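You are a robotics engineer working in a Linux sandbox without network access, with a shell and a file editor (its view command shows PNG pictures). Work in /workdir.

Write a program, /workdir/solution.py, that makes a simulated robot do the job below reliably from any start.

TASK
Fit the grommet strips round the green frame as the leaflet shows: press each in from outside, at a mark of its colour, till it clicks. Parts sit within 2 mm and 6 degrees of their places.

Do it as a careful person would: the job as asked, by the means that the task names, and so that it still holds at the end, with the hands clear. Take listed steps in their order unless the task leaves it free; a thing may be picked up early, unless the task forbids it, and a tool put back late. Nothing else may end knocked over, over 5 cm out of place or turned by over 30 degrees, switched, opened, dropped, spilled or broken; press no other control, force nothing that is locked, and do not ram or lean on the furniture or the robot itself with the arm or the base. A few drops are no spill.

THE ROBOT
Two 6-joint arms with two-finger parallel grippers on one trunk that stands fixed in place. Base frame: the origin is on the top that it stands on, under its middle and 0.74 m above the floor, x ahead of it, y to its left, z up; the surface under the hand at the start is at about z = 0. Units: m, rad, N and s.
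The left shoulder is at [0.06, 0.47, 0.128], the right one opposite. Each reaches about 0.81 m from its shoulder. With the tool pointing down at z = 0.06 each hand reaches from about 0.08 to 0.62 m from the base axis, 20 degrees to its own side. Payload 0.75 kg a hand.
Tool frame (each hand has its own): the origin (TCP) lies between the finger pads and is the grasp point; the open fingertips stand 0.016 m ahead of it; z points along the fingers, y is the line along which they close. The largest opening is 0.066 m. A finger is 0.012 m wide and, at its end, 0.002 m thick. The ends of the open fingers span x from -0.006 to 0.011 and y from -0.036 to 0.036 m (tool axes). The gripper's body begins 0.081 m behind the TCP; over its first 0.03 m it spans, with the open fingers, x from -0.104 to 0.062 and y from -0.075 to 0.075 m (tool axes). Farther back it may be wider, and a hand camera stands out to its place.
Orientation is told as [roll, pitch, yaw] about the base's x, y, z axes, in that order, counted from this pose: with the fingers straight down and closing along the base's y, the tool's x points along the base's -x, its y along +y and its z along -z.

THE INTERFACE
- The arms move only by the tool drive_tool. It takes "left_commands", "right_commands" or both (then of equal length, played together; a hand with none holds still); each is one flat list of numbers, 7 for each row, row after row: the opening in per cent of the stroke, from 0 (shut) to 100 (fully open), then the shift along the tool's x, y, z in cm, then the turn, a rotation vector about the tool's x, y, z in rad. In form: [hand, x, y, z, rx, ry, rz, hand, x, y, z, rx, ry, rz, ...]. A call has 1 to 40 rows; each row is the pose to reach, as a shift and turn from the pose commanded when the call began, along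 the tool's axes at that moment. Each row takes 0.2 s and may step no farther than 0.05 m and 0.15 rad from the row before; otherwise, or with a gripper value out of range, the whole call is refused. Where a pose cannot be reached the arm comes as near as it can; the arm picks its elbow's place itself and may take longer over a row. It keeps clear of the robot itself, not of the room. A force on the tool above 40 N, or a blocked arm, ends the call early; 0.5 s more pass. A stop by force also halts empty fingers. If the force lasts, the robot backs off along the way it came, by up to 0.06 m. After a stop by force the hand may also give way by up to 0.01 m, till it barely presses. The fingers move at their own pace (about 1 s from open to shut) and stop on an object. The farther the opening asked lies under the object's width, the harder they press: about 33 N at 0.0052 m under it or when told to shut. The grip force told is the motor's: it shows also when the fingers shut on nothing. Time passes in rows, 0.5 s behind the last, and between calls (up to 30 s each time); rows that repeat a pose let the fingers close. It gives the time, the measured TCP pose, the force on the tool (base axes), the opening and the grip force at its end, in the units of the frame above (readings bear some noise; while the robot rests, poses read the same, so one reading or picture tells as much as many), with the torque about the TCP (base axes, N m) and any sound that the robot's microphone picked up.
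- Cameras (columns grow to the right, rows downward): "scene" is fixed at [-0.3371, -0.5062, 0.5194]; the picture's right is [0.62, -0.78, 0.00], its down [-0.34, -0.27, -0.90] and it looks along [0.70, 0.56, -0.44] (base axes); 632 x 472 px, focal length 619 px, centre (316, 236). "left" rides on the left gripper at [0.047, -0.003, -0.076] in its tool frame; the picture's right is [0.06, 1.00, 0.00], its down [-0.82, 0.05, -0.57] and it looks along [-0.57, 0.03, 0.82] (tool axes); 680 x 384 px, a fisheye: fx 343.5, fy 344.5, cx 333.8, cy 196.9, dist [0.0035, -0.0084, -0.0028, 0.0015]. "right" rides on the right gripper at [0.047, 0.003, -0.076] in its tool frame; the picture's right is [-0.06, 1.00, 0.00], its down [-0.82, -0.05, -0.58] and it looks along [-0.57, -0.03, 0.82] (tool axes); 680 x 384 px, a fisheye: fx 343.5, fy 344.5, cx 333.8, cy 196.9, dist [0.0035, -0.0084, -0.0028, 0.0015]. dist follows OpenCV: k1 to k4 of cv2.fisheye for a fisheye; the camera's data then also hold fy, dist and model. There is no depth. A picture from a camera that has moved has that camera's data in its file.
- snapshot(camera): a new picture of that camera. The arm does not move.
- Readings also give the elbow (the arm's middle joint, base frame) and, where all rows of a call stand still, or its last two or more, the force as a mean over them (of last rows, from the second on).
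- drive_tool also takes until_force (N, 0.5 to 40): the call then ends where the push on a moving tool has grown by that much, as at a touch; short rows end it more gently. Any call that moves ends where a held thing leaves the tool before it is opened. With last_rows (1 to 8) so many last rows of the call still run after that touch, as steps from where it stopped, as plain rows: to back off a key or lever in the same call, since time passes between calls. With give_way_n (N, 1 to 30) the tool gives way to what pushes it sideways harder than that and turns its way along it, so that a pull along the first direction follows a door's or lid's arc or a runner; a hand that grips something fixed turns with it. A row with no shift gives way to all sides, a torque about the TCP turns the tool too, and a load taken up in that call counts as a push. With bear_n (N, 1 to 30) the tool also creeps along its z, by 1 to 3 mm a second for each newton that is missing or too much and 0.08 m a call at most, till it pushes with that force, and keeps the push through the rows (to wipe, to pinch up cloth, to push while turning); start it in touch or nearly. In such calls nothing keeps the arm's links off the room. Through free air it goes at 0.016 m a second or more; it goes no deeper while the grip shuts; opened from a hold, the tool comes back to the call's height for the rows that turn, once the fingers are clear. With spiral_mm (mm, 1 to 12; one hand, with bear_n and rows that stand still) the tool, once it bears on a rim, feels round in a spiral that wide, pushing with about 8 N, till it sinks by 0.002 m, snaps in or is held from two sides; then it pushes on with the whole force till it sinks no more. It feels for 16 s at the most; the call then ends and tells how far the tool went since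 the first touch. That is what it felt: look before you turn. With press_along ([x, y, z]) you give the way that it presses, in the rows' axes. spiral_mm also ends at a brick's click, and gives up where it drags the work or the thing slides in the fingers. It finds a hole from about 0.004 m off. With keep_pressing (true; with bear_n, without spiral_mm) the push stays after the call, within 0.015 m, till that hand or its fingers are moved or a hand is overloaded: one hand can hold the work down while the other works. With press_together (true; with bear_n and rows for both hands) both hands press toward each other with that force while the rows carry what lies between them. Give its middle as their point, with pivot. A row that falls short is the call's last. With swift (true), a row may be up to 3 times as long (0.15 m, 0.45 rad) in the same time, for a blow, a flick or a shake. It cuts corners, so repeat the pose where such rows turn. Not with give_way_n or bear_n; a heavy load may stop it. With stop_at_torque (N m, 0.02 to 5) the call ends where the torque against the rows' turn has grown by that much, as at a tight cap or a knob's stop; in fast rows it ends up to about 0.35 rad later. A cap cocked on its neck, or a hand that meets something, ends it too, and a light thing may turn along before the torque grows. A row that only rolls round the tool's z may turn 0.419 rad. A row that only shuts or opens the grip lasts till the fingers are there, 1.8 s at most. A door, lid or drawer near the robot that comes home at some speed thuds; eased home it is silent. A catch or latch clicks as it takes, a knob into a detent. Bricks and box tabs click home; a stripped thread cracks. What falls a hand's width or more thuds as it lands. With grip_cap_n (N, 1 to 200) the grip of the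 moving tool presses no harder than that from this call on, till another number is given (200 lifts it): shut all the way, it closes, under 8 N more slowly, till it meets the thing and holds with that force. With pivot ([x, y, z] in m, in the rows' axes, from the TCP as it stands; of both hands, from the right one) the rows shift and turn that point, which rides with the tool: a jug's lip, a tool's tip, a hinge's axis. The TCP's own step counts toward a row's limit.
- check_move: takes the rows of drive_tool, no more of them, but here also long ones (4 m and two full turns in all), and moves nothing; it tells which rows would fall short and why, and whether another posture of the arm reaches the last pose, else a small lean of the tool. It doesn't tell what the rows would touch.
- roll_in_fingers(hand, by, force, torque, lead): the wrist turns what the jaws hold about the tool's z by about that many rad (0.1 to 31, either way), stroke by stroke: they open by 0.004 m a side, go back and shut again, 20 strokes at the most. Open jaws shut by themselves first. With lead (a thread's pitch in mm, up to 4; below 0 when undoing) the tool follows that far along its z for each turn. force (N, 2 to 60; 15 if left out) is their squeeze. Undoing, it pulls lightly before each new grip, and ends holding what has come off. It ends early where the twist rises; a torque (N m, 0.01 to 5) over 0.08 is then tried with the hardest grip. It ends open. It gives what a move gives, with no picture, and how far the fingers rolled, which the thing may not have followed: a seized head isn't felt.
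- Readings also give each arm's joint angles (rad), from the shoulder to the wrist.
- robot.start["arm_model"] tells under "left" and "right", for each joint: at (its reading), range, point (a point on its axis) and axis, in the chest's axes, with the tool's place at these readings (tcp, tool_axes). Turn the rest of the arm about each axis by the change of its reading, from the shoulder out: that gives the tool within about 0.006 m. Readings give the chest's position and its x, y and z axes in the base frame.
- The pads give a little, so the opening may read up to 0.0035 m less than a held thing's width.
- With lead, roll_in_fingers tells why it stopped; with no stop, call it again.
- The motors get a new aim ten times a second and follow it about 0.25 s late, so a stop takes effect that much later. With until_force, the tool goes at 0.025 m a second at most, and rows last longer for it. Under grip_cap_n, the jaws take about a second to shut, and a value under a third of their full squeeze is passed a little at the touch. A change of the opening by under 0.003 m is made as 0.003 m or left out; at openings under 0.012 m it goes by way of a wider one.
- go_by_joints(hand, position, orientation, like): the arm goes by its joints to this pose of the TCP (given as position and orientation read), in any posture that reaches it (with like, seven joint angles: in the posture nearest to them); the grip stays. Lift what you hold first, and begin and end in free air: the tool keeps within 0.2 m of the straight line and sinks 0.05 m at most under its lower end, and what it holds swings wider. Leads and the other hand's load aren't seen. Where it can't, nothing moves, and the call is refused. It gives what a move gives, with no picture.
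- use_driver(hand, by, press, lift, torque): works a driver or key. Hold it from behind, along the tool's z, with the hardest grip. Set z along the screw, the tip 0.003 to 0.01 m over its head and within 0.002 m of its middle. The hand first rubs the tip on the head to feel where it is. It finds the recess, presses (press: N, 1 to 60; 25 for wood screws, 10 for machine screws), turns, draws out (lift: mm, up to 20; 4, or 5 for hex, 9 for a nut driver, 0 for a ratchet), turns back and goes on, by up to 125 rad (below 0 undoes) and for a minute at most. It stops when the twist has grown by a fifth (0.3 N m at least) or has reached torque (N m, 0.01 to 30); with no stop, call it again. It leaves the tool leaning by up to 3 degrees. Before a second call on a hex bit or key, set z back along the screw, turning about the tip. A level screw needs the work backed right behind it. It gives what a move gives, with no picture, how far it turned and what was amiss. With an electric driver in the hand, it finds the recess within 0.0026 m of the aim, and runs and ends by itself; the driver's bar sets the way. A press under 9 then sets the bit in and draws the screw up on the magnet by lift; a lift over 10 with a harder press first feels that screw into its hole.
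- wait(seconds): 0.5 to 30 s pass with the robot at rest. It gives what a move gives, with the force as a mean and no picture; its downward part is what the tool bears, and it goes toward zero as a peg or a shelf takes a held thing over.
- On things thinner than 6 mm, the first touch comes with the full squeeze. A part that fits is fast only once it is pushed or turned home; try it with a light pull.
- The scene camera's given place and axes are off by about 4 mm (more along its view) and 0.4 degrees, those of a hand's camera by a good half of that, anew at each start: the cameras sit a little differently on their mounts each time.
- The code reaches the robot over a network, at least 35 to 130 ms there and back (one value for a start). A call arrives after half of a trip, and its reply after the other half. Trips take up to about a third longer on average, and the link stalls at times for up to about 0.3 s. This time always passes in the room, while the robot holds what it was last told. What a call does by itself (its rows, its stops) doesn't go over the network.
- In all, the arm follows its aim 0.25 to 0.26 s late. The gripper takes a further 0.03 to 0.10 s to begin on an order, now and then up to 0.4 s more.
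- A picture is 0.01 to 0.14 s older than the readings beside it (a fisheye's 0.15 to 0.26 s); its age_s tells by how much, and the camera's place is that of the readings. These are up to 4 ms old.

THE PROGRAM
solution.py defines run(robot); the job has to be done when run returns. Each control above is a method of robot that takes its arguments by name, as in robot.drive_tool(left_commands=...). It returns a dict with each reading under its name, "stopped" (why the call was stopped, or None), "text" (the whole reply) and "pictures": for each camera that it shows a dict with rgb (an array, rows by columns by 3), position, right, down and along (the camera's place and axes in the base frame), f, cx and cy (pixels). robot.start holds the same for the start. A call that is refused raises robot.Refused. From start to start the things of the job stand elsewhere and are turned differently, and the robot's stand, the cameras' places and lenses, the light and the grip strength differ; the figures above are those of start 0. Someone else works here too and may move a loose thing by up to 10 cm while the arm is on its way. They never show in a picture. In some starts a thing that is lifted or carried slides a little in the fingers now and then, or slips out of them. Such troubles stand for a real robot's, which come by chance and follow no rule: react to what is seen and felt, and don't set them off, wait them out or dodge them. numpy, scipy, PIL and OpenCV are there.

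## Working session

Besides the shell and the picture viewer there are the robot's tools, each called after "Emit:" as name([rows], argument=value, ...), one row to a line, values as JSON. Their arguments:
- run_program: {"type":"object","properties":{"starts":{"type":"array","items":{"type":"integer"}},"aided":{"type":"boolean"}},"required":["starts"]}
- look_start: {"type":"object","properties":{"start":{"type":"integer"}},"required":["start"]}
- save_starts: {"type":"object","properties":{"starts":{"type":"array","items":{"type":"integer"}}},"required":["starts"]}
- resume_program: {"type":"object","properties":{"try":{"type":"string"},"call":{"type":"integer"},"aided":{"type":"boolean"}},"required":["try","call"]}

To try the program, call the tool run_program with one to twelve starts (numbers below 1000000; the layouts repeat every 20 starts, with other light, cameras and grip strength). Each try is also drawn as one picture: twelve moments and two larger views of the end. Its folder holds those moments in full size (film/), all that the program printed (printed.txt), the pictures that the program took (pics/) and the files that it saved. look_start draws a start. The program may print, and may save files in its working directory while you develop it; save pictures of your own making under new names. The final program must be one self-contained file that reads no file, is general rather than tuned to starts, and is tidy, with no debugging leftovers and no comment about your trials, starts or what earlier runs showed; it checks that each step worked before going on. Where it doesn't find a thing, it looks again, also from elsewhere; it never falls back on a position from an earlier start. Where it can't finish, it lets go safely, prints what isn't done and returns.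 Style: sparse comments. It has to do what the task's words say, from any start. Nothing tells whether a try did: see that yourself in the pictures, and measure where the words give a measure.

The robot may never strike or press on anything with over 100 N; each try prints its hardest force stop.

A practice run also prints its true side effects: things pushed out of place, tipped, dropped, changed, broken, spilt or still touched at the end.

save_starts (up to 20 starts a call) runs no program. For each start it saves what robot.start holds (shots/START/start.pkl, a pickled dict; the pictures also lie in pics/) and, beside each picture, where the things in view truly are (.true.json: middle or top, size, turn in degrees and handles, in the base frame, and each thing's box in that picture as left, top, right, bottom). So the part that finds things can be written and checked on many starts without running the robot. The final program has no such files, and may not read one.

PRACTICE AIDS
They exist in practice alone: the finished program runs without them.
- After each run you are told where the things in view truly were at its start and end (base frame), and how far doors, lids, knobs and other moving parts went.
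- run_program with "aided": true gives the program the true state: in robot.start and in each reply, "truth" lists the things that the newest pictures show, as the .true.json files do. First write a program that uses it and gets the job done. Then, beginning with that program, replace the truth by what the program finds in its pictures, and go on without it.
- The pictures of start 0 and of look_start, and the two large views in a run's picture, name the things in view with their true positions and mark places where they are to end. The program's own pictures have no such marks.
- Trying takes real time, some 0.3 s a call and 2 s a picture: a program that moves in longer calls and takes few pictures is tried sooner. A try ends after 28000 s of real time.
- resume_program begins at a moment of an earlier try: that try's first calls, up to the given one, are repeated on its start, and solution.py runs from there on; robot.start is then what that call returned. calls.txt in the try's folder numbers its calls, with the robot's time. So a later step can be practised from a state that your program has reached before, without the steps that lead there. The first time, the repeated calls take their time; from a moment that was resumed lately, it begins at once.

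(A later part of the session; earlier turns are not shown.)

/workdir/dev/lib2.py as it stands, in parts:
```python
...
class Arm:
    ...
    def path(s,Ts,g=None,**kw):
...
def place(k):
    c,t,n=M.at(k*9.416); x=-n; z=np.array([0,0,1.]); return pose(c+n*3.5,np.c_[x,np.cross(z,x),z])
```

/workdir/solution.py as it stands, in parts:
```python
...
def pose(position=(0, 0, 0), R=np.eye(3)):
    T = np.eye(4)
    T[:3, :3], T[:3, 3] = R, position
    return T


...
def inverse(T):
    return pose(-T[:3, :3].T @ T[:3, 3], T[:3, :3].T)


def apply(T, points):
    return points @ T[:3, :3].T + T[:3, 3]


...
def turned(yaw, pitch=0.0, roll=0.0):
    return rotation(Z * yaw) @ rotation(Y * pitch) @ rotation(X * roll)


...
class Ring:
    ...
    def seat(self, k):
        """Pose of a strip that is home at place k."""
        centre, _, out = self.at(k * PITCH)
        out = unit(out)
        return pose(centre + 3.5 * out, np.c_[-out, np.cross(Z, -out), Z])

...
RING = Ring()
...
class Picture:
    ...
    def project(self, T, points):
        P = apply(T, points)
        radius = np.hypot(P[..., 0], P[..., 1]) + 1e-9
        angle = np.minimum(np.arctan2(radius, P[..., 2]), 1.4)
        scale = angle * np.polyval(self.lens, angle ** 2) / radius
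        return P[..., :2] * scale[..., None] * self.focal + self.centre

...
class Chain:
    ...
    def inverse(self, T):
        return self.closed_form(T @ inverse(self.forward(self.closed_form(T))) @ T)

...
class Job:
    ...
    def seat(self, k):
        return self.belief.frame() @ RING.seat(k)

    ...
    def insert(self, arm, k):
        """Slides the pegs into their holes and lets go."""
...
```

Emit:
run_program(starts=[300,301,302,303,304,305,306,307,308,309])

```text
start 300: the program ran to its end; ended at 1622 s after 720 calls; force stops 0; side effects: none; picture: runs/051_start300/film.png
truly, at the start (base frame, m): frame jig middle [0.34, 0.309, 0.049], turned -90.0 degrees; short grommet strip middle [0.278, -0.312, 0.013], turned -87.0 degrees; short grommet strip middle [0.275, -0.25, 0.013], turned -87.0 degrees; medium grommet strip middle [0.336, -0.309, 0.013], turned -87.0 degrees; medium grommet strip middle [0.333, -0.247, 0.013], turned -87.0 degrees; long grommet strip middle [0.393, -0.295, 0.013], turned -87.0 degrees; long grommet strip middle [0.388, -0.213, 0.013], turned -87.0 degrees; long grommet strip middle [0.384, -0.131, 0.013], turned -87.0 degrees; long grommet strip middle [0.438, -0.292, 0.013], turned -87.0 degrees; long grommet strip middle [0.433, -0.21, 0.013], turned -87.0 degrees; long grommet strip middle [0.428, -0.129, 0.013], turned -87.0 degrees; medium grommet strip middle [0.329, -0.185, 0.013], turned -87.0 degrees; medium grommet strip middle [0.326, -0.123, 0.013], turned -87.0 degrees; short grommet strip middle [0.271, -0.188, 0.013], turned -87.0 degrees; short grommet strip middle [0.268, -0.127, 0.013], turned -87.0 degrees; grommet strip board middle [0.34, -0.216, 0.006], turned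 -87.0 degrees
truly, at the end (base frame, m): frame jig middle [0.34, 0.309, 0.049], turned -90.0 degrees; short grommet strip middle [0.271, 0.192, 0.085], turned -137.0 degrees; short grommet strip middle [0.377, 0.212, 0.085], turned 159.0 degrees; medium grommet strip middle [0.246, 0.157, 0.085], turned -115.0 degrees; long grommet strip middle [0.368, -0.019, 0.085], turned 15.0 degrees; long grommet strip middle [0.416, 0.01, 0.085], turned 48.0 degrees; long grommet strip middle [0.264, 0.01, 0.085], turned -48.0 degrees; long grommet strip middle [0.441, 0.06, 0.085], turned 76.0 degrees; long grommet strip middle [0.312, -0.019, 0.085], turned -15.0 degrees; long grommet strip middle [0.239, 0.06, 0.085], turned -76.0 degrees; short grommet strip middle [0.303, 0.212, 0.085], turned -159.0 degrees; grommet strip board middle [0.34, -0.216, 0.006], turned -87.0 degrees; red towel middle [0.288, -0.698, 0.023], its own corners [[0.374, -0.681, 0.003], [0.332, -0.752, 0.003], [0.347, -0.774, 0.013], [0.166, -0.596, 0.011]], 23% lying open; grommet leaflet middle [0.614, 0.044, 0.133], turned -88.0 degrees

start 301: the program ran to its end; ended at 1430 s after 665 calls; force stops 0; side effects: none; picture: runs/051_start301/film.png
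truly, at the start (base frame, m): frame jig middle [0.34, 0.309, 0.049], turned -90.0 degrees; short grommet strip middle [0.258, -0.313, 0.013], turned -90.0 degrees; short grommet strip middle [0.258, -0.251, 0.013], turned -90.0 degrees; medium grommet strip middle [0.316, -0.313, 0.013], turned -90.0 degrees; medium grommet strip middle [0.316, -0.251, 0.013], turned -90.0 degrees; long grommet strip middle [0.373, -0.302, 0.013], turned -90.0 degrees; long grommet strip middle [0.373, -0.22, 0.013], turned -90.0 degrees; long grommet strip middle [0.373, -0.138, 0.013], turned -90.0 degrees; long grommet strip middle [0.418, -0.302, 0.013], turned -90.0 degrees; long grommet strip middle [0.418, -0.22, 0.013], turned -90.0 degrees; long grommet strip middle [0.418, -0.138, 0.013], turned -90.0 degrees; medium grommet strip middle [0.316, -0.189, 0.013], turned -90.0 degrees; medium grommet strip middle [0.316, -0.127, 0.013], turned -90.0 degrees; short grommet strip middle [0.258, -0.189, 0.013], turned -90.0 degrees; short grommet strip middle [0.258, -0.127, 0.013], turned -90.0 degrees; grommet strip board middle [0.325, -0.22, 0.006], turned -90.0 degrees
truly, at the end (base frame, m): frame jig middle [0.34, 0.309, 0.049], turned -90.0 degrees; short grommet strip middle [0.303, 0.212, 0.085], turned -159.0 degrees; short grommet strip middle [0.271, 0.192, 0.085], turned -137.0 degrees; medium grommet strip middle [0.246, 0.157, 0.085], turned -115.0 degrees; medium grommet strip middle [0.235, 0.112, 0.085], turned -95.0 degrees; long grommet strip middle [0.416, 0.01, 0.085], turned 48.0 degrees; long grommet strip middle [0.441, 0.06, 0.085], turned 76.0 degrees; long grommet strip middle [0.264, 0.01, 0.085], turned -48.0 degrees; long grommet strip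 middle [0.368, -0.019, 0.085], turned 15.0 degrees; long grommet strip middle [0.312, -0.019, 0.085], turned -15.0 degrees; long grommet strip middle [0.239, 0.06, 0.085], turned -76.0 degrees; short grommet strip middle [0.377, 0.212, 0.085], turned 160.0 degrees; grommet strip board middle [0.325, -0.22, 0.006], turned -90.0 degrees; red towel middle [0.288, -0.698, 0.023], its own corners [[0.374, -0.681, 0.003], [0.332, -0.752, 0.003], [0.347, -0.774, 0.013], [0.167, -0.596, 0.011]], 23% lying open

start 302: the program ran to its end; ended at 1564 s after 711 calls; force stops 0; side effects: none; picture: runs/051_start302/film.png
truly, at the start (base frame, m): frame jig middle [0.34, 0.309, 0.049], turned -90.0 degrees; short grommet strip middle [0.258, -0.313, 0.013], turned -90.0 degrees; short grommet strip middle [0.258, -0.251, 0.013], turned -90.0 degrees; medium grommet strip middle [0.316, -0.313, 0.013], turned -90.0 degrees; medium grommet strip middle [0.316, -0.251, 0.013], turned -90.0 degrees; long grommet strip middle [0.373, -0.302, 0.013], turned -90.0 degrees; long grommet strip middle [0.373, -0.22, 0.013], turned -90.0 degrees; long grommet strip middle [0.373, -0.138, 0.013], turned -90.0 degrees; long grommet strip middle [0.418, -0.302, 0.013], turned -90.0 degrees; long grommet strip middle [0.418, -0.22, 0.013], turned -90.0 degrees; long grommet strip middle [0.418, -0.138, 0.013], turned -90.0 degrees; medium grommet strip middle [0.316, -0.189, 0.013], turned -90.0 degrees; medium grommet strip middle [0.316, -0.127, 0.013], turned -90.0 degrees; short grommet strip middle [0.258, -0.189, 0.013], turned -90.0 degrees; short grommet strip middle [0.258, -0.127, 0.013], turned -90.0 degrees; grommet strip board middle [0.325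, -0.22, 0.006], turned -90.0 degrees
truly, at the end (base frame, m): frame jig middle [0.34, 0.309, 0.049], turned -90.0 degrees; short grommet strip middle [0.303, 0.212, 0.085], turned -159.0 degrees; short grommet strip middle [0.271, 0.192, 0.085], turned -137.0 degrees; medium grommet strip middle [0.235, 0.112, 0.085], turned -95.0 degrees; medium grommet strip middle [0.246, 0.157, 0.085], turned -115.0 degrees; long grommet strip middle [0.416, 0.01, 0.085], turned 48.0 degrees; long grommet strip middle [0.368, -0.019, 0.085], turned 15.0 degrees; long grommet strip middle [0.264, 0.01, 0.085], turned -48.0 degrees; long grommet strip middle [0.441, 0.06, 0.085], turned 76.0 degrees; long grommet strip middle [0.312, -0.019, 0.085], turned -15.0 degrees; long grommet strip middle [0.239, 0.06, 0.085], turned -76.0 degrees; medium grommet strip middle [0.445, 0.112, 0.085], turned 95.0 degrees; medium grommet strip middle [0.434, 0.157, 0.085], turned 115.0 degrees; short grommet strip middle [0.377, 0.212, 0.085], turned 160.0 degrees; grommet strip board middle [0.325, -0.22, 0.006], turned -90.0 degrees; red towel middle [0.288, -0.698, 0.023], its own corners [[0.374, -0.681, 0.003], [0.332, -0.752, 0.003], [0.347, -0.774, 0.013], [0.167, -0.596, 0.011]], 23% lying open

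start 303: the program ran to its end; ended at 1429 s after 657 calls; force stops 0; side effects: none; picture: runs/051_start303/film.png
truly, at the start (base frame, m): frame jig middle [0.29, 0.309, 0.049], turned -90.0 degrees; short grommet strip middle [0.233, -0.313, 0.013], turned -83.0 degrees; short grommet strip middle [0.225, -0.251, 0.013], turned -83.0 degrees; medium grommet strip middle [0.291, -0.306, 0.013], turned -83.0 degrees; medium grommet strip middle [0.283, -0.244, 0.013], turned -83.0 degrees; long grommet strip middle [0.346, -0.288, 0.013], turned -83.0 degrees; long grommet strip middle [0.336, -0.206, 0.013], turned -83.0 degrees; long grommet strip middle [0.326, -0.125, 0.013], turned -83.0 degrees; long grommet strip middle [0.391, -0.282, 0.013], turned -83.0 degrees; long grommet strip middle [0.381, -0.201, 0.013], turned -83.0 degrees; long grommet strip middle [0.371, -0.12, 0.013], turned -83.0 degrees; medium grommet strip middle [0.276, -0.182, 0.013], turned -83.0 degrees; medium grommet strip middle [0.268, -0.121, 0.013], turned -83.0 degrees; short grommet strip middle [0.218, -0.189, 0.013], turned -83.0 degrees; short grommet strip middle [0.211, -0.128, 0.013], turned -83.0 degrees; grommet strip board middle [0.288, -0.212, 0.006], turned -83.0 degrees
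truly, at the end (base frame, m): frame jig middle [0.29, 0.309, 0.049], turned -90.0 degrees; short grommet strip middle [0.253, 0.212, 0.085], turned -159.0 degrees; short grommet strip middle [0.221, 0.192, 0.085], turned -137.0 degrees; medium grommet strip middle [0.185, 0.112, 0.085], turned -95.0 degrees; long grommet strip middle [0.214, 0.01, 0.085], turned -48.0 degrees; long grommet strip middle [0.391, 0.06, 0.085], turned 76.0 degrees; long grommet strip middle [0.366, 0.01, 0.085], turned 48.0 degrees; long grommet strip middle [0.262, -0.019, 0.085], turned -15.0 degrees; long grommet strip middle [0.318, -0.019, 0.085], turned 15.0 degrees; long grommet strip middle [0.189, 0.06, 0.085], turned -76.0 degrees; medium grommet strip middle [0.196, 0.157, 0.085], turned -115.0 degrees; short grommet strip middle [0.327, 0.212, 0.085], turned 159.0 degrees; grommet strip board middle [0.289, -0.212, 0.006], turned -83.0 degrees; grommet leaflet middle [0.569, 0.045, 0.133], turned -90.0 degrees

start 304: the program ran to its end; ended at 1419 s after 651 calls; force stops 0; side effects: none; picture: runs/051_start304/film.png
truly, at the start (base frame, m): frame jig middle [0.34, 0.259, 0.049], turned -90.0 degrees; short grommet strip middle [0.258, -0.363, 0.013], turned -90.0 degrees; short grommet strip middle [0.258, -0.301, 0.013], turned -90.0 degrees; medium grommet strip middle [0.316, -0.363, 0.013], turned -90.0 degrees; medium grommet strip middle [0.316, -0.301, 0.013], turned -90.0 degrees; long grommet strip middle [0.373, -0.352, 0.013], turned -90.0 degrees; long grommet strip middle [0.373, -0.27, 0.013], turned -90.0 degrees; long grommet strip middle [0.373, -0.188, 0.013], turned -90.0 degrees; long grommet strip middle [0.418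, -0.352, 0.013], turned -90.0 degrees; long grommet strip middle [0.418, -0.27, 0.013], turned -90.0 degrees; long grommet strip middle [0.418, -0.188, 0.013], turned -90.0 degrees; medium grommet strip middle [0.316, -0.239, 0.013], turned -90.0 degrees; medium grommet strip middle [0.316, -0.177, 0.013], turned -90.0 degrees; short grommet strip middle [0.258, -0.239, 0.013], turned -90.0 degrees; short grommet strip middle [0.258, -0.177, 0.013], turned -90.0 degrees; grommet strip board middle [0.325, -0.27, 0.006], turned -90.0 degrees
truly, at the end (base frame, m): frame jig middle [0.34, 0.259, 0.049], turned -90.0 degrees; short grommet strip middle [0.302, 0.162, 0.085], turned -160.0 degrees; short grommet strip middle [0.27, 0.142, 0.085], turned -137.0 degrees; medium grommet strip middle [0.245, 0.108, 0.085], turned -115.0 degrees; medium grommet strip middle [0.233, 0.062, 0.085], turned -95.0 degrees; long grommet strip middle [0.44, 0.009, 0.085], turned 76.0 degrees; long grommet strip middle [0.366, -0.069, 0.085], turned 15.0 degrees; long grommet strip middle [0.414, -0.04, 0.085], turned 48.0 degrees; long grommet strip middle [0.237, 0.01, 0.085], turned -76.0 degrees; long grommet strip middle [0.262, -0.04, 0.085], turned -48.0 degrees; long grommet strip middle [0.31, -0.069, 0.085], turned -15.0 degrees; medium grommet strip middle [0.433, 0.107, 0.085], turned 114.0 degrees; medium grommet strip middle [0.444, 0.061, 0.085], turned 94.0 degrees; short grommet strip middle [0.376, 0.161, 0.085], turned 159.0 degrees; grommet strip board middle [0.325, -0.27, 0.006], turned -90.0 degrees; grommet leaflet middle [0.603, -0.033, 0.133], turned -86.0 degrees

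start 305: the program ran to its end; ended at 1616 s after 757 calls; force stops 0; side effects: none; picture: runs/051_start305/film.png
truly, at the start (base frame, m): frame jig middle [0.34, 0.259, 0.049], turned -90.0 degrees; short grommet strip middle [0.258, -0.363, 0.013], turned -90.0 degrees; short grommet strip middle [0.258, -0.301, 0.013], turned -90.0 degrees; medium grommet strip middle [0.316, -0.363, 0.013], turned -90.0 degrees; medium grommet strip middle [0.316, -0.301, 0.013], turned -90.0 degrees; long grommet strip middle [0.373, -0.352, 0.013], turned -90.0 degrees; long grommet strip middle [0.373, -0.27, 0.013], turned -90.0 degrees; long grommet strip middle [0.373, -0.188, 0.013], turned -90.0 degrees; long grommet strip middle [0.418, -0.352, 0.013], turned -90.0 degrees; long grommet strip middle [0.418, -0.27, 0.013], turned -90.0 degrees; long grommet strip middle [0.418, -0.188, 0.013], turned -90.0 degrees; medium grommet strip middle [0.316, -0.239, 0.013], turned -90.0 degrees; medium grommet strip middle [0.316, -0.177, 0.013], turned -90.0 degrees; short grommet strip middle [0.258, -0.239, 0.013], turned -90.0 degrees; short grommet strip middle [0.258, -0.177, 0.013], turned -90.0 degrees; grommet strip board middle [0.325, -0.27, 0.006], turned -90.0 degrees
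truly, at the end (base frame, m): frame jig middle [0.34, 0.259, 0.049], turned -90.0 degrees; short grommet strip middle [0.303, 0.162, 0.085], turned -160.0 degrees; short grommet strip middle [0.271, 0.142, 0.085], turned -137.0 degrees; medium grommet strip middle [0.246, 0.107, 0.085], turned -115.0 degrees; medium grommet strip middle [0.235, 0.062, 0.085], turned -95.0 degrees; long grommet strip middle [0.441, 0.01, 0.085], turned 76.0 degrees; long grommet strip middle [0.416, -0.04, 0.085], turned 48.0 degrees; long grommet strip middle [0.239, 0.01, 0.085], turned -76.0 degrees; long grommet strip middle [0.264, -0.04, 0.085], turned -48.0 degrees; long grommet strip middle [0.312, -0.069, 0.085], turned -15.0 degrees; long grommet strip middle [0.368, -0.069, 0.085], turned 15.0 degrees; medium grommet strip middle [0.434, 0.107, 0.085], turned 115.0 degrees; medium grommet strip middle [0.445, 0.062, 0.085], turned 95.0 degrees; short grommet strip middle [0.377, 0.162, 0.085], turned 159.0 degrees; grommet strip board middle [0.325, -0.27, 0.006], turned -90.0 degrees; grommet leaflet middle [0.604, -0.026, 0.133], turned -88.0 degrees

start 306: the program ran to its end; ended at 1405 s after 655 calls; force stops 0; side effects: none; picture: runs/051_start306/film.png
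truly, at the start (base frame, m): frame jig middle [0.36, 0.247, 0.049], turned -95.0 degrees; short grommet strip middle [0.255, -0.364, 0.013], turned -89.0 degrees; short grommet strip middle [0.254, -0.302, 0.013], turned -89.0 degrees; medium grommet strip middle [0.313, -0.363, 0.013], turned -89.0 degrees; medium grommet strip middle [0.312, -0.301, 0.013], turned -89.0 degrees; long grommet strip middle [0.37, -0.35, 0.013], turned -89.0 degrees; long grommet strip middle [0.369, -0.268, 0.013], turned -89.0 degrees; long grommet strip middle [0.367, -0.187, 0.013], turned -89.0 degrees; long grommet strip middle [0.415, -0.35, 0.013], turned -89.0 degrees; long grommet strip middle [0.414, -0.268, 0.013], turned -89.0 degrees; long grommet strip middle [0.412, -0.186, 0.013], turned -89.0 degrees; medium grommet strip middle [0.311, -0.239, 0.013], turned -89.0 degrees; medium grommet strip middle [0.31, -0.177, 0.013], turned -89.0 degrees; short grommet strip middle [0.253, -0.24, 0.013], turned -89.0 degrees; short grommet strip middle [0.252, -0.178, 0.013], turned -89.0 degrees; grommet strip board middle [0.321, -0.269, 0.006], turned -89.0 degrees
truly, at the end (base frame, m): frame jig middle [0.36, 0.247, 0.049], turned -95.0 degrees; short grommet strip middle [0.315, 0.153, 0.085], turned -164.0 degrees; short grommet strip middle [0.389, 0.147, 0.085], turned 155.0 degrees; medium grommet strip middle [0.254, 0.103, 0.085], turned -119.0 degrees; medium grommet strip middle [0.239, 0.059, 0.085], turned -99.0 degrees; long grommet strip middle [0.441, -0.01, 0.085], turned 71.0 degrees; long grommet strip middle [0.361, -0.083, 0.085], turned 10.0 degrees; long grommet strip middle [0.305, -0.078, 0.085], turned -20.0 degrees; long grommet strip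 middle [0.411, -0.057, 0.085], turned 44.0 degrees; long grommet strip middle [0.239, 0.007, 0.085], turned -81.0 degrees; long grommet strip middle [0.26, -0.045, 0.085], turned -53.0 degrees; medium grommet strip middle [0.441, 0.088, 0.085], turned 110.0 degrees; medium grommet strip middle [0.449, 0.042, 0.085], turned 90.0 degrees; short grommet strip middle [0.282, 0.136, 0.085], turned -142.0 degrees; grommet strip board middle [0.321, -0.263, 0.006], turned -89.0 degrees; grommet leaflet middle [0.616, 0.021, 0.133], turned -89.0 degrees

start 307: the program ran to its end; ended at 1441 s after 631 calls; force stops 0; side effects: none; picture: runs/051_start307/film.png
truly, at the start (base frame, m): frame jig middle [0.275, 0.276, 0.049], turned -97.0 degrees; short grommet strip middle [0.208, -0.313, 0.013], turned -90.0 degrees; short grommet strip middle [0.208, -0.251, 0.013], turned -90.0 degrees; medium grommet strip middle [0.266, -0.313, 0.013], turned -90.0 degrees; medium grommet strip middle [0.266, -0.251, 0.013], turned -90.0 degrees; long grommet strip middle [0.323, -0.302, 0.013], turned -90.0 degrees; long grommet strip middle [0.323, -0.22, 0.013], turned -90.0 degrees; long grommet strip middle [0.323, -0.138, 0.013], turned -90.0 degrees; long grommet strip middle [0.368, -0.302, 0.013], turned -90.0 degrees; long grommet strip middle [0.368, -0.22, 0.013], turned -90.0 degrees; long grommet strip middle [0.368, -0.138, 0.013], turned -90.0 degrees; medium grommet strip middle [0.266, -0.189, 0.013], turned -90.0 degrees; medium grommet strip middle [0.266, -0.127, 0.013], turned -90.0 degrees; short grommet strip middle [0.208, -0.189, 0.013], turned -90.0 degrees; short grommet strip middle [0.208, -0.127, 0.013], turned -90.0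 degrees; grommet strip board middle [0.275, -0.22, 0.006], turned -90.0 degrees
truly, at the end (base frame, m): frame jig middle [0.275, 0.276, 0.049], turned -97.0 degrees; short grommet strip middle [0.227, 0.184, 0.085], turned -166.0 degrees; short grommet strip middle [0.193, 0.168, 0.085], turned -144.0 degrees; medium grommet strip middle [0.165, 0.137, 0.085], turned -121.0 degrees; medium grommet strip middle [0.148, 0.093, 0.085], turned -101.0 degrees; long grommet strip middle [0.209, -0.046, 0.085], turned -22.0 degrees; long grommet strip middle [0.347, 0.017, 0.085], turned 69.0 degrees; long grommet strip middle [0.146, 0.041, 0.085], turned -83.0 degrees; long grommet strip middle [0.265, -0.053, 0.085], turned 8.0 degrees; long grommet strip middle [0.316, -0.029, 0.085], turned 42.0 degrees; long grommet strip middle [0.165, -0.012, 0.085], turned -55.0 degrees; medium grommet strip middle [0.351, 0.115, 0.085], turned 108.0 degrees; medium grommet strip middle [0.357, 0.068, 0.085], turned 88.0 degrees; short grommet strip middle [0.301, 0.175, 0.085], turned 153.0 degrees; grommet strip board middle [0.275, -0.22, 0.006], turned -90.0 degrees; grommet leaflet middle [0.556, 0.069, 0.133], turned -91.0 degrees

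start 308: the program ran to its end; ended at 1605 s after 699 calls; force stops 0; side effects: none; picture: runs/051_start308/film.png
truly, at the start (base frame, m): frame jig middle [0.34, 0.309, 0.049], turned -90.0 degrees; short grommet strip middle [0.258, -0.313, 0.013], turned -90.0 degrees; short grommet strip middle [0.258, -0.251, 0.013], turned -90.0 degrees; medium grommet strip middle [0.316, -0.313, 0.013], turned -90.0 degrees; medium grommet strip middle [0.316, -0.251, 0.013], turned -90.0 degrees; long grommet strip middle [0.373, -0.302, 0.013], turned -90.0 degrees; long grommet strip middle [0.373, -0.22, 0.013], turned -90.0 degrees; long grommet strip middle [0.373, -0.138, 0.013], turned -90.0 degrees; long grommet strip middle [0.418, -0.302, 0.013], turned -90.0 degrees; long grommet strip middle [0.418, -0.22, 0.013], turned -90.0 degrees; long grommet strip middle [0.418, -0.138, 0.013], turned -90.0 degrees; medium grommet strip middle [0.316, -0.189, 0.013], turned -90.0 degrees; medium grommet strip middle [0.316, -0.127, 0.013], turned -90.0 degrees; short grommet strip middle [0.258, -0.189, 0.013], turned -90.0 degrees; short grommet strip middle [0.258, -0.127, 0.013], turned -90.0 degrees; grommet strip board middle [0.325, -0.22, 0.006], turned -90.0 degrees
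truly, at the end (base frame, m): frame jig middle [0.34, 0.309, 0.049], turned -90.0 degrees; short grommet strip middle [0.303, 0.212, 0.085], turned -159.0 degrees; short grommet strip middle [0.271, 0.192, 0.085], turned -137.0 degrees; medium grommet strip middle [0.235, 0.112, 0.085], turned -95.0 degrees; medium grommet strip middle [0.246, 0.157, 0.085], turned -115.0 degrees; long grommet strip middle [0.416, 0.01, 0.085], turned 48.0 degrees; long grommet strip middle [0.368, -0.019, 0.085], turned 15.0 degrees; long grommet strip middle [0.264, 0.01, 0.085], turned -48.0 degrees; long grommet strip middle [0.441, 0.06, 0.085], turned 76.0 degrees; long grommet strip middle [0.312, -0.019, 0.085], turned -15.0 degrees; long grommet strip middle [0.239, 0.06, 0.085], turned -76.0 degrees; medium grommet strip middle [0.445, 0.112, 0.085], turned 95.0 degrees; medium grommet strip middle [0.434, 0.157, 0.085], turned 115.0 degrees; short grommet strip middle [0.377, 0.212, 0.085], turned 160.0 degrees; grommet strip board middle [0.325, -0.22, 0.006], turned -90.0 degrees; grommet leaflet middle [0.605, 0.062, 0.133], turned -89.0 degrees

start 309: the program ran to its end; ended at 1608 s after 704 calls; force stops 0; side effects: none; picture: runs/051_start309/film.png
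truly, at the start (base frame, m): frame jig middle [0.34, 0.309, 0.049], turned -90.0 degrees; short grommet strip middle [0.258, -0.313, 0.013], turned -90.0 degrees; short grommet strip middle [0.258, -0.251, 0.013], turned -90.0 degrees; medium grommet strip middle [0.316, -0.313, 0.013], turned -90.0 degrees; medium grommet strip middle [0.316, -0.251, 0.013], turned -90.0 degrees; long grommet strip middle [0.373, -0.302, 0.013], turned -90.0 degrees; long grommet strip middle [0.373, -0.22, 0.013], turned -90.0 degrees; long grommet strip middle [0.373, -0.138, 0.013], turned -90.0 degrees; long grommet strip middle [0.418, -0.302, 0.013], turned -90.0 degrees; long grommet strip middle [0.418, -0.22, 0.013], turned -90.0 degrees; long grommet strip middle [0.418, -0.138, 0.013], turned -90.0 degrees; medium grommet strip middle [0.316, -0.189, 0.013], turned -90.0 degrees; medium grommet strip middle [0.316, -0.127, 0.013], turned -90.0 degrees; short grommet strip middle [0.258, -0.189, 0.013], turned -90.0 degrees; short grommet strip middle [0.258, -0.127, 0.013], turned -90.0 degrees; grommet strip board middle [0.325, -0.22, 0.006], turned -90.0 degrees
truly, at the end (base frame, m): frame jig middle [0.34, 0.309, 0.049], turned -90.0 degrees; short grommet strip middle [0.303, 0.212, 0.085], turned -159.0 degrees; short grommet strip middle [0.271, 0.192, 0.085], turned -137.0 degrees; medium grommet strip middle [0.246, 0.157, 0.085], turned -115.0 degrees; medium grommet strip middle [0.235, 0.112, 0.085], turned -95.0 degrees; long grommet strip middle [0.416, 0.01, 0.085], turned 48.0 degrees; long grommet strip middle [0.441, 0.06, 0.085], turned 76.0 degrees; long grommet strip middle [0.312, -0.019, 0.085], turned -15.0 degrees; long grommet strip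 middle [0.264, 0.01, 0.085], turned -48.0 degrees; long grommet strip middle [0.368, -0.019, 0.085], turned 15.0 degrees; long grommet strip middle [0.239, 0.06, 0.085], turned -76.0 degrees; medium grommet strip middle [0.445, 0.112, 0.085], turned 95.0 degrees; medium grommet strip middle [0.434, 0.157, 0.085], turned 115.0 degrees; short grommet strip middle [0.377, 0.212, 0.085], turned 160.0 degrees; grommet strip board middle [0.326, -0.218, 0.006], turned -90.0 degrees; grommet leaflet middle [0.609, 0.085, 0.133], turned -89.0 degrees
```

```bash
cd /workdir/runs; for d in 051_*; do echo "== $d: $(cat $d/printed.txt | tr '\n' ' ')"; done; ls 051_start300 051_start300/film; ls 051_start300/pics | tail -4; tail -5 051_start300/calls.txt | cut -c1-250; grep -c snap 051_start300/calls.txt
```

```text
== 051_start300: 
== 051_start301: 
== 051_start302: 
== 051_start303: 
== 051_start304: 
== 051_start305: 
== 051_start306: 
== 051_start307: 
== 051_start308: 
== 051_start309: 
051_start300:
calls.txt
film
film.png
pics
printed.txt
solution.py

051_start300/film:
00_0s.png
01_55s.png
02_95s.png
03_153s.png
04_254s.png
05_393s.png
06_540s.png
07_750s.png
08_930s.png
09_1154s.png
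10_1348s.png
11_1622s.png
772_left.json
772_left.png
777_left.json
777_left.png
716 1613.0 s drive_tool
717 1614.8 s drive_tool
718 1616.0 s drive_tool
719 1617.2 s drive_tool
720 1622.4 s drive_tool
158
```

View /workdir/runs/051_start300/film.png

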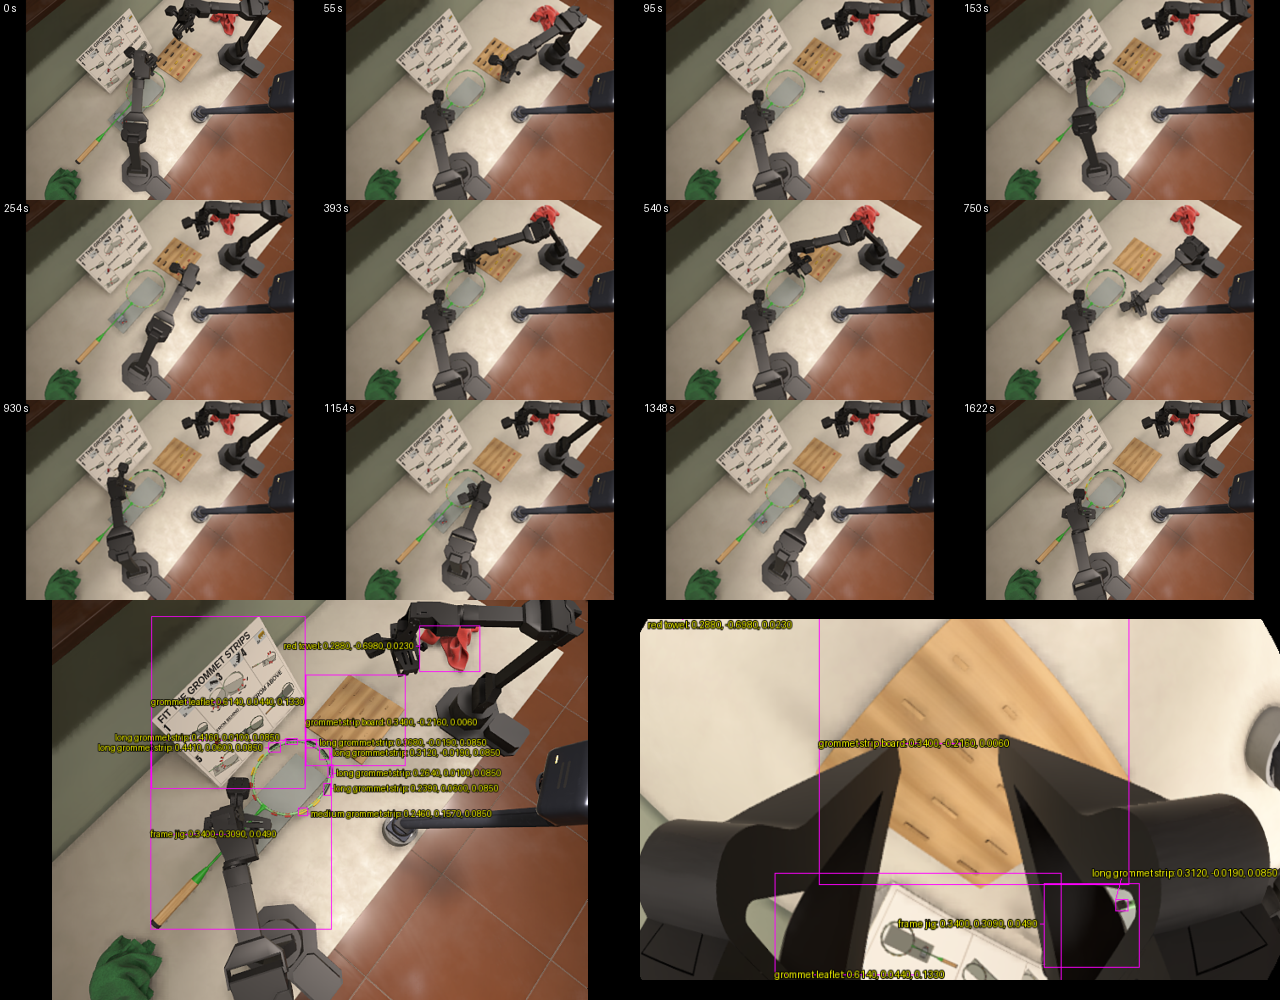

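```bash
cd /workdir; cat runs/051_start300/pics/777_left.json | head -c 700; echo; cat > dev/far.py <<'E'
"""Montage: for each run, the latest hand picture with a good view of each far-side place."""
import sys,glob,json,re,numpy as np,cv2
sys.path.insert(0,'/workdir')
import solution as S
JIG=json.loads(sys.argv[2])
rows=[]
for st,(jx,jy,deg) in JIG.items():
    d=f'runs/{sys.argv[1]}_start{st}'
    yaw=np.radians(deg+90)
    F=S.pose(np.array([jx,jy,85])-S.turned(yaw)@S.Y*210.5,S.turned(yaw))
    tiles=[]
    files=sorted(glob.glob(d+'/pics/*_left.json')+glob.glob(d+'/pics/*_right.json'),key=lambda f:-int(re.findall(r'(\d+)_\w+\.json',f)[0]))
    for k in (17.5,12.5,8,-12.5):
        p=(F@S.RING.seat(k))[:3,3]
        tile=np.zeros((170,300,3),np.uint8)
        for f in files:
            j=json.load(open(f)); j['rgb']=cv2.imread(f[:-4]+'png')
            P=S.Picture(j); T=S.inverse(P.read_pose)
            uv=P.project(T,p); dist=np.linalg.norm(S.apply(T,p))
            if 170<uv[0]<510 and 50<uv[1]<190 and dist<260:
                tile=cv2.resize(cv2.getRectSubPix(j['rgb'],(200,113),tuple(map(float,uv))),(300,170),interpolation=cv2.INTER_CUBIC)
                cv2.putText(tile,f"{st} k{k} #{f.split('/')[-1][:-5]}/{files[0].split('/')[-1][:3]}",(2,12),0,0.42,(255,0,255),1)
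                break
        tiles.append(tile)
    rows.append(np.hstack(tiles))
cv2.imwrite('tmp/m.png',np.vstack(rows))
E
python3 -B dev/far.py 051 '{"300":[340,309,-90],"301":[340,309,-90],"302":[340,309,-90],"303":[290,309,-90],"304":[340,259,-90]}'
```

```text
{"position": [0.2434, 0.1822, 0.1732], "right": [-0.4419, 0.8965, -0.0341], "down": [0.4272, 0.2437, 0.8707], "along": [0.7888, 0.3702, -0.4907], "f": 343.5, "cx": 333.8, "cy": 196.9, "fy": 344.5, "dist": [0.0035, -0.0084, -0.0028, 0.0015], "model": "fisheye", "age_s": 0.17}
```

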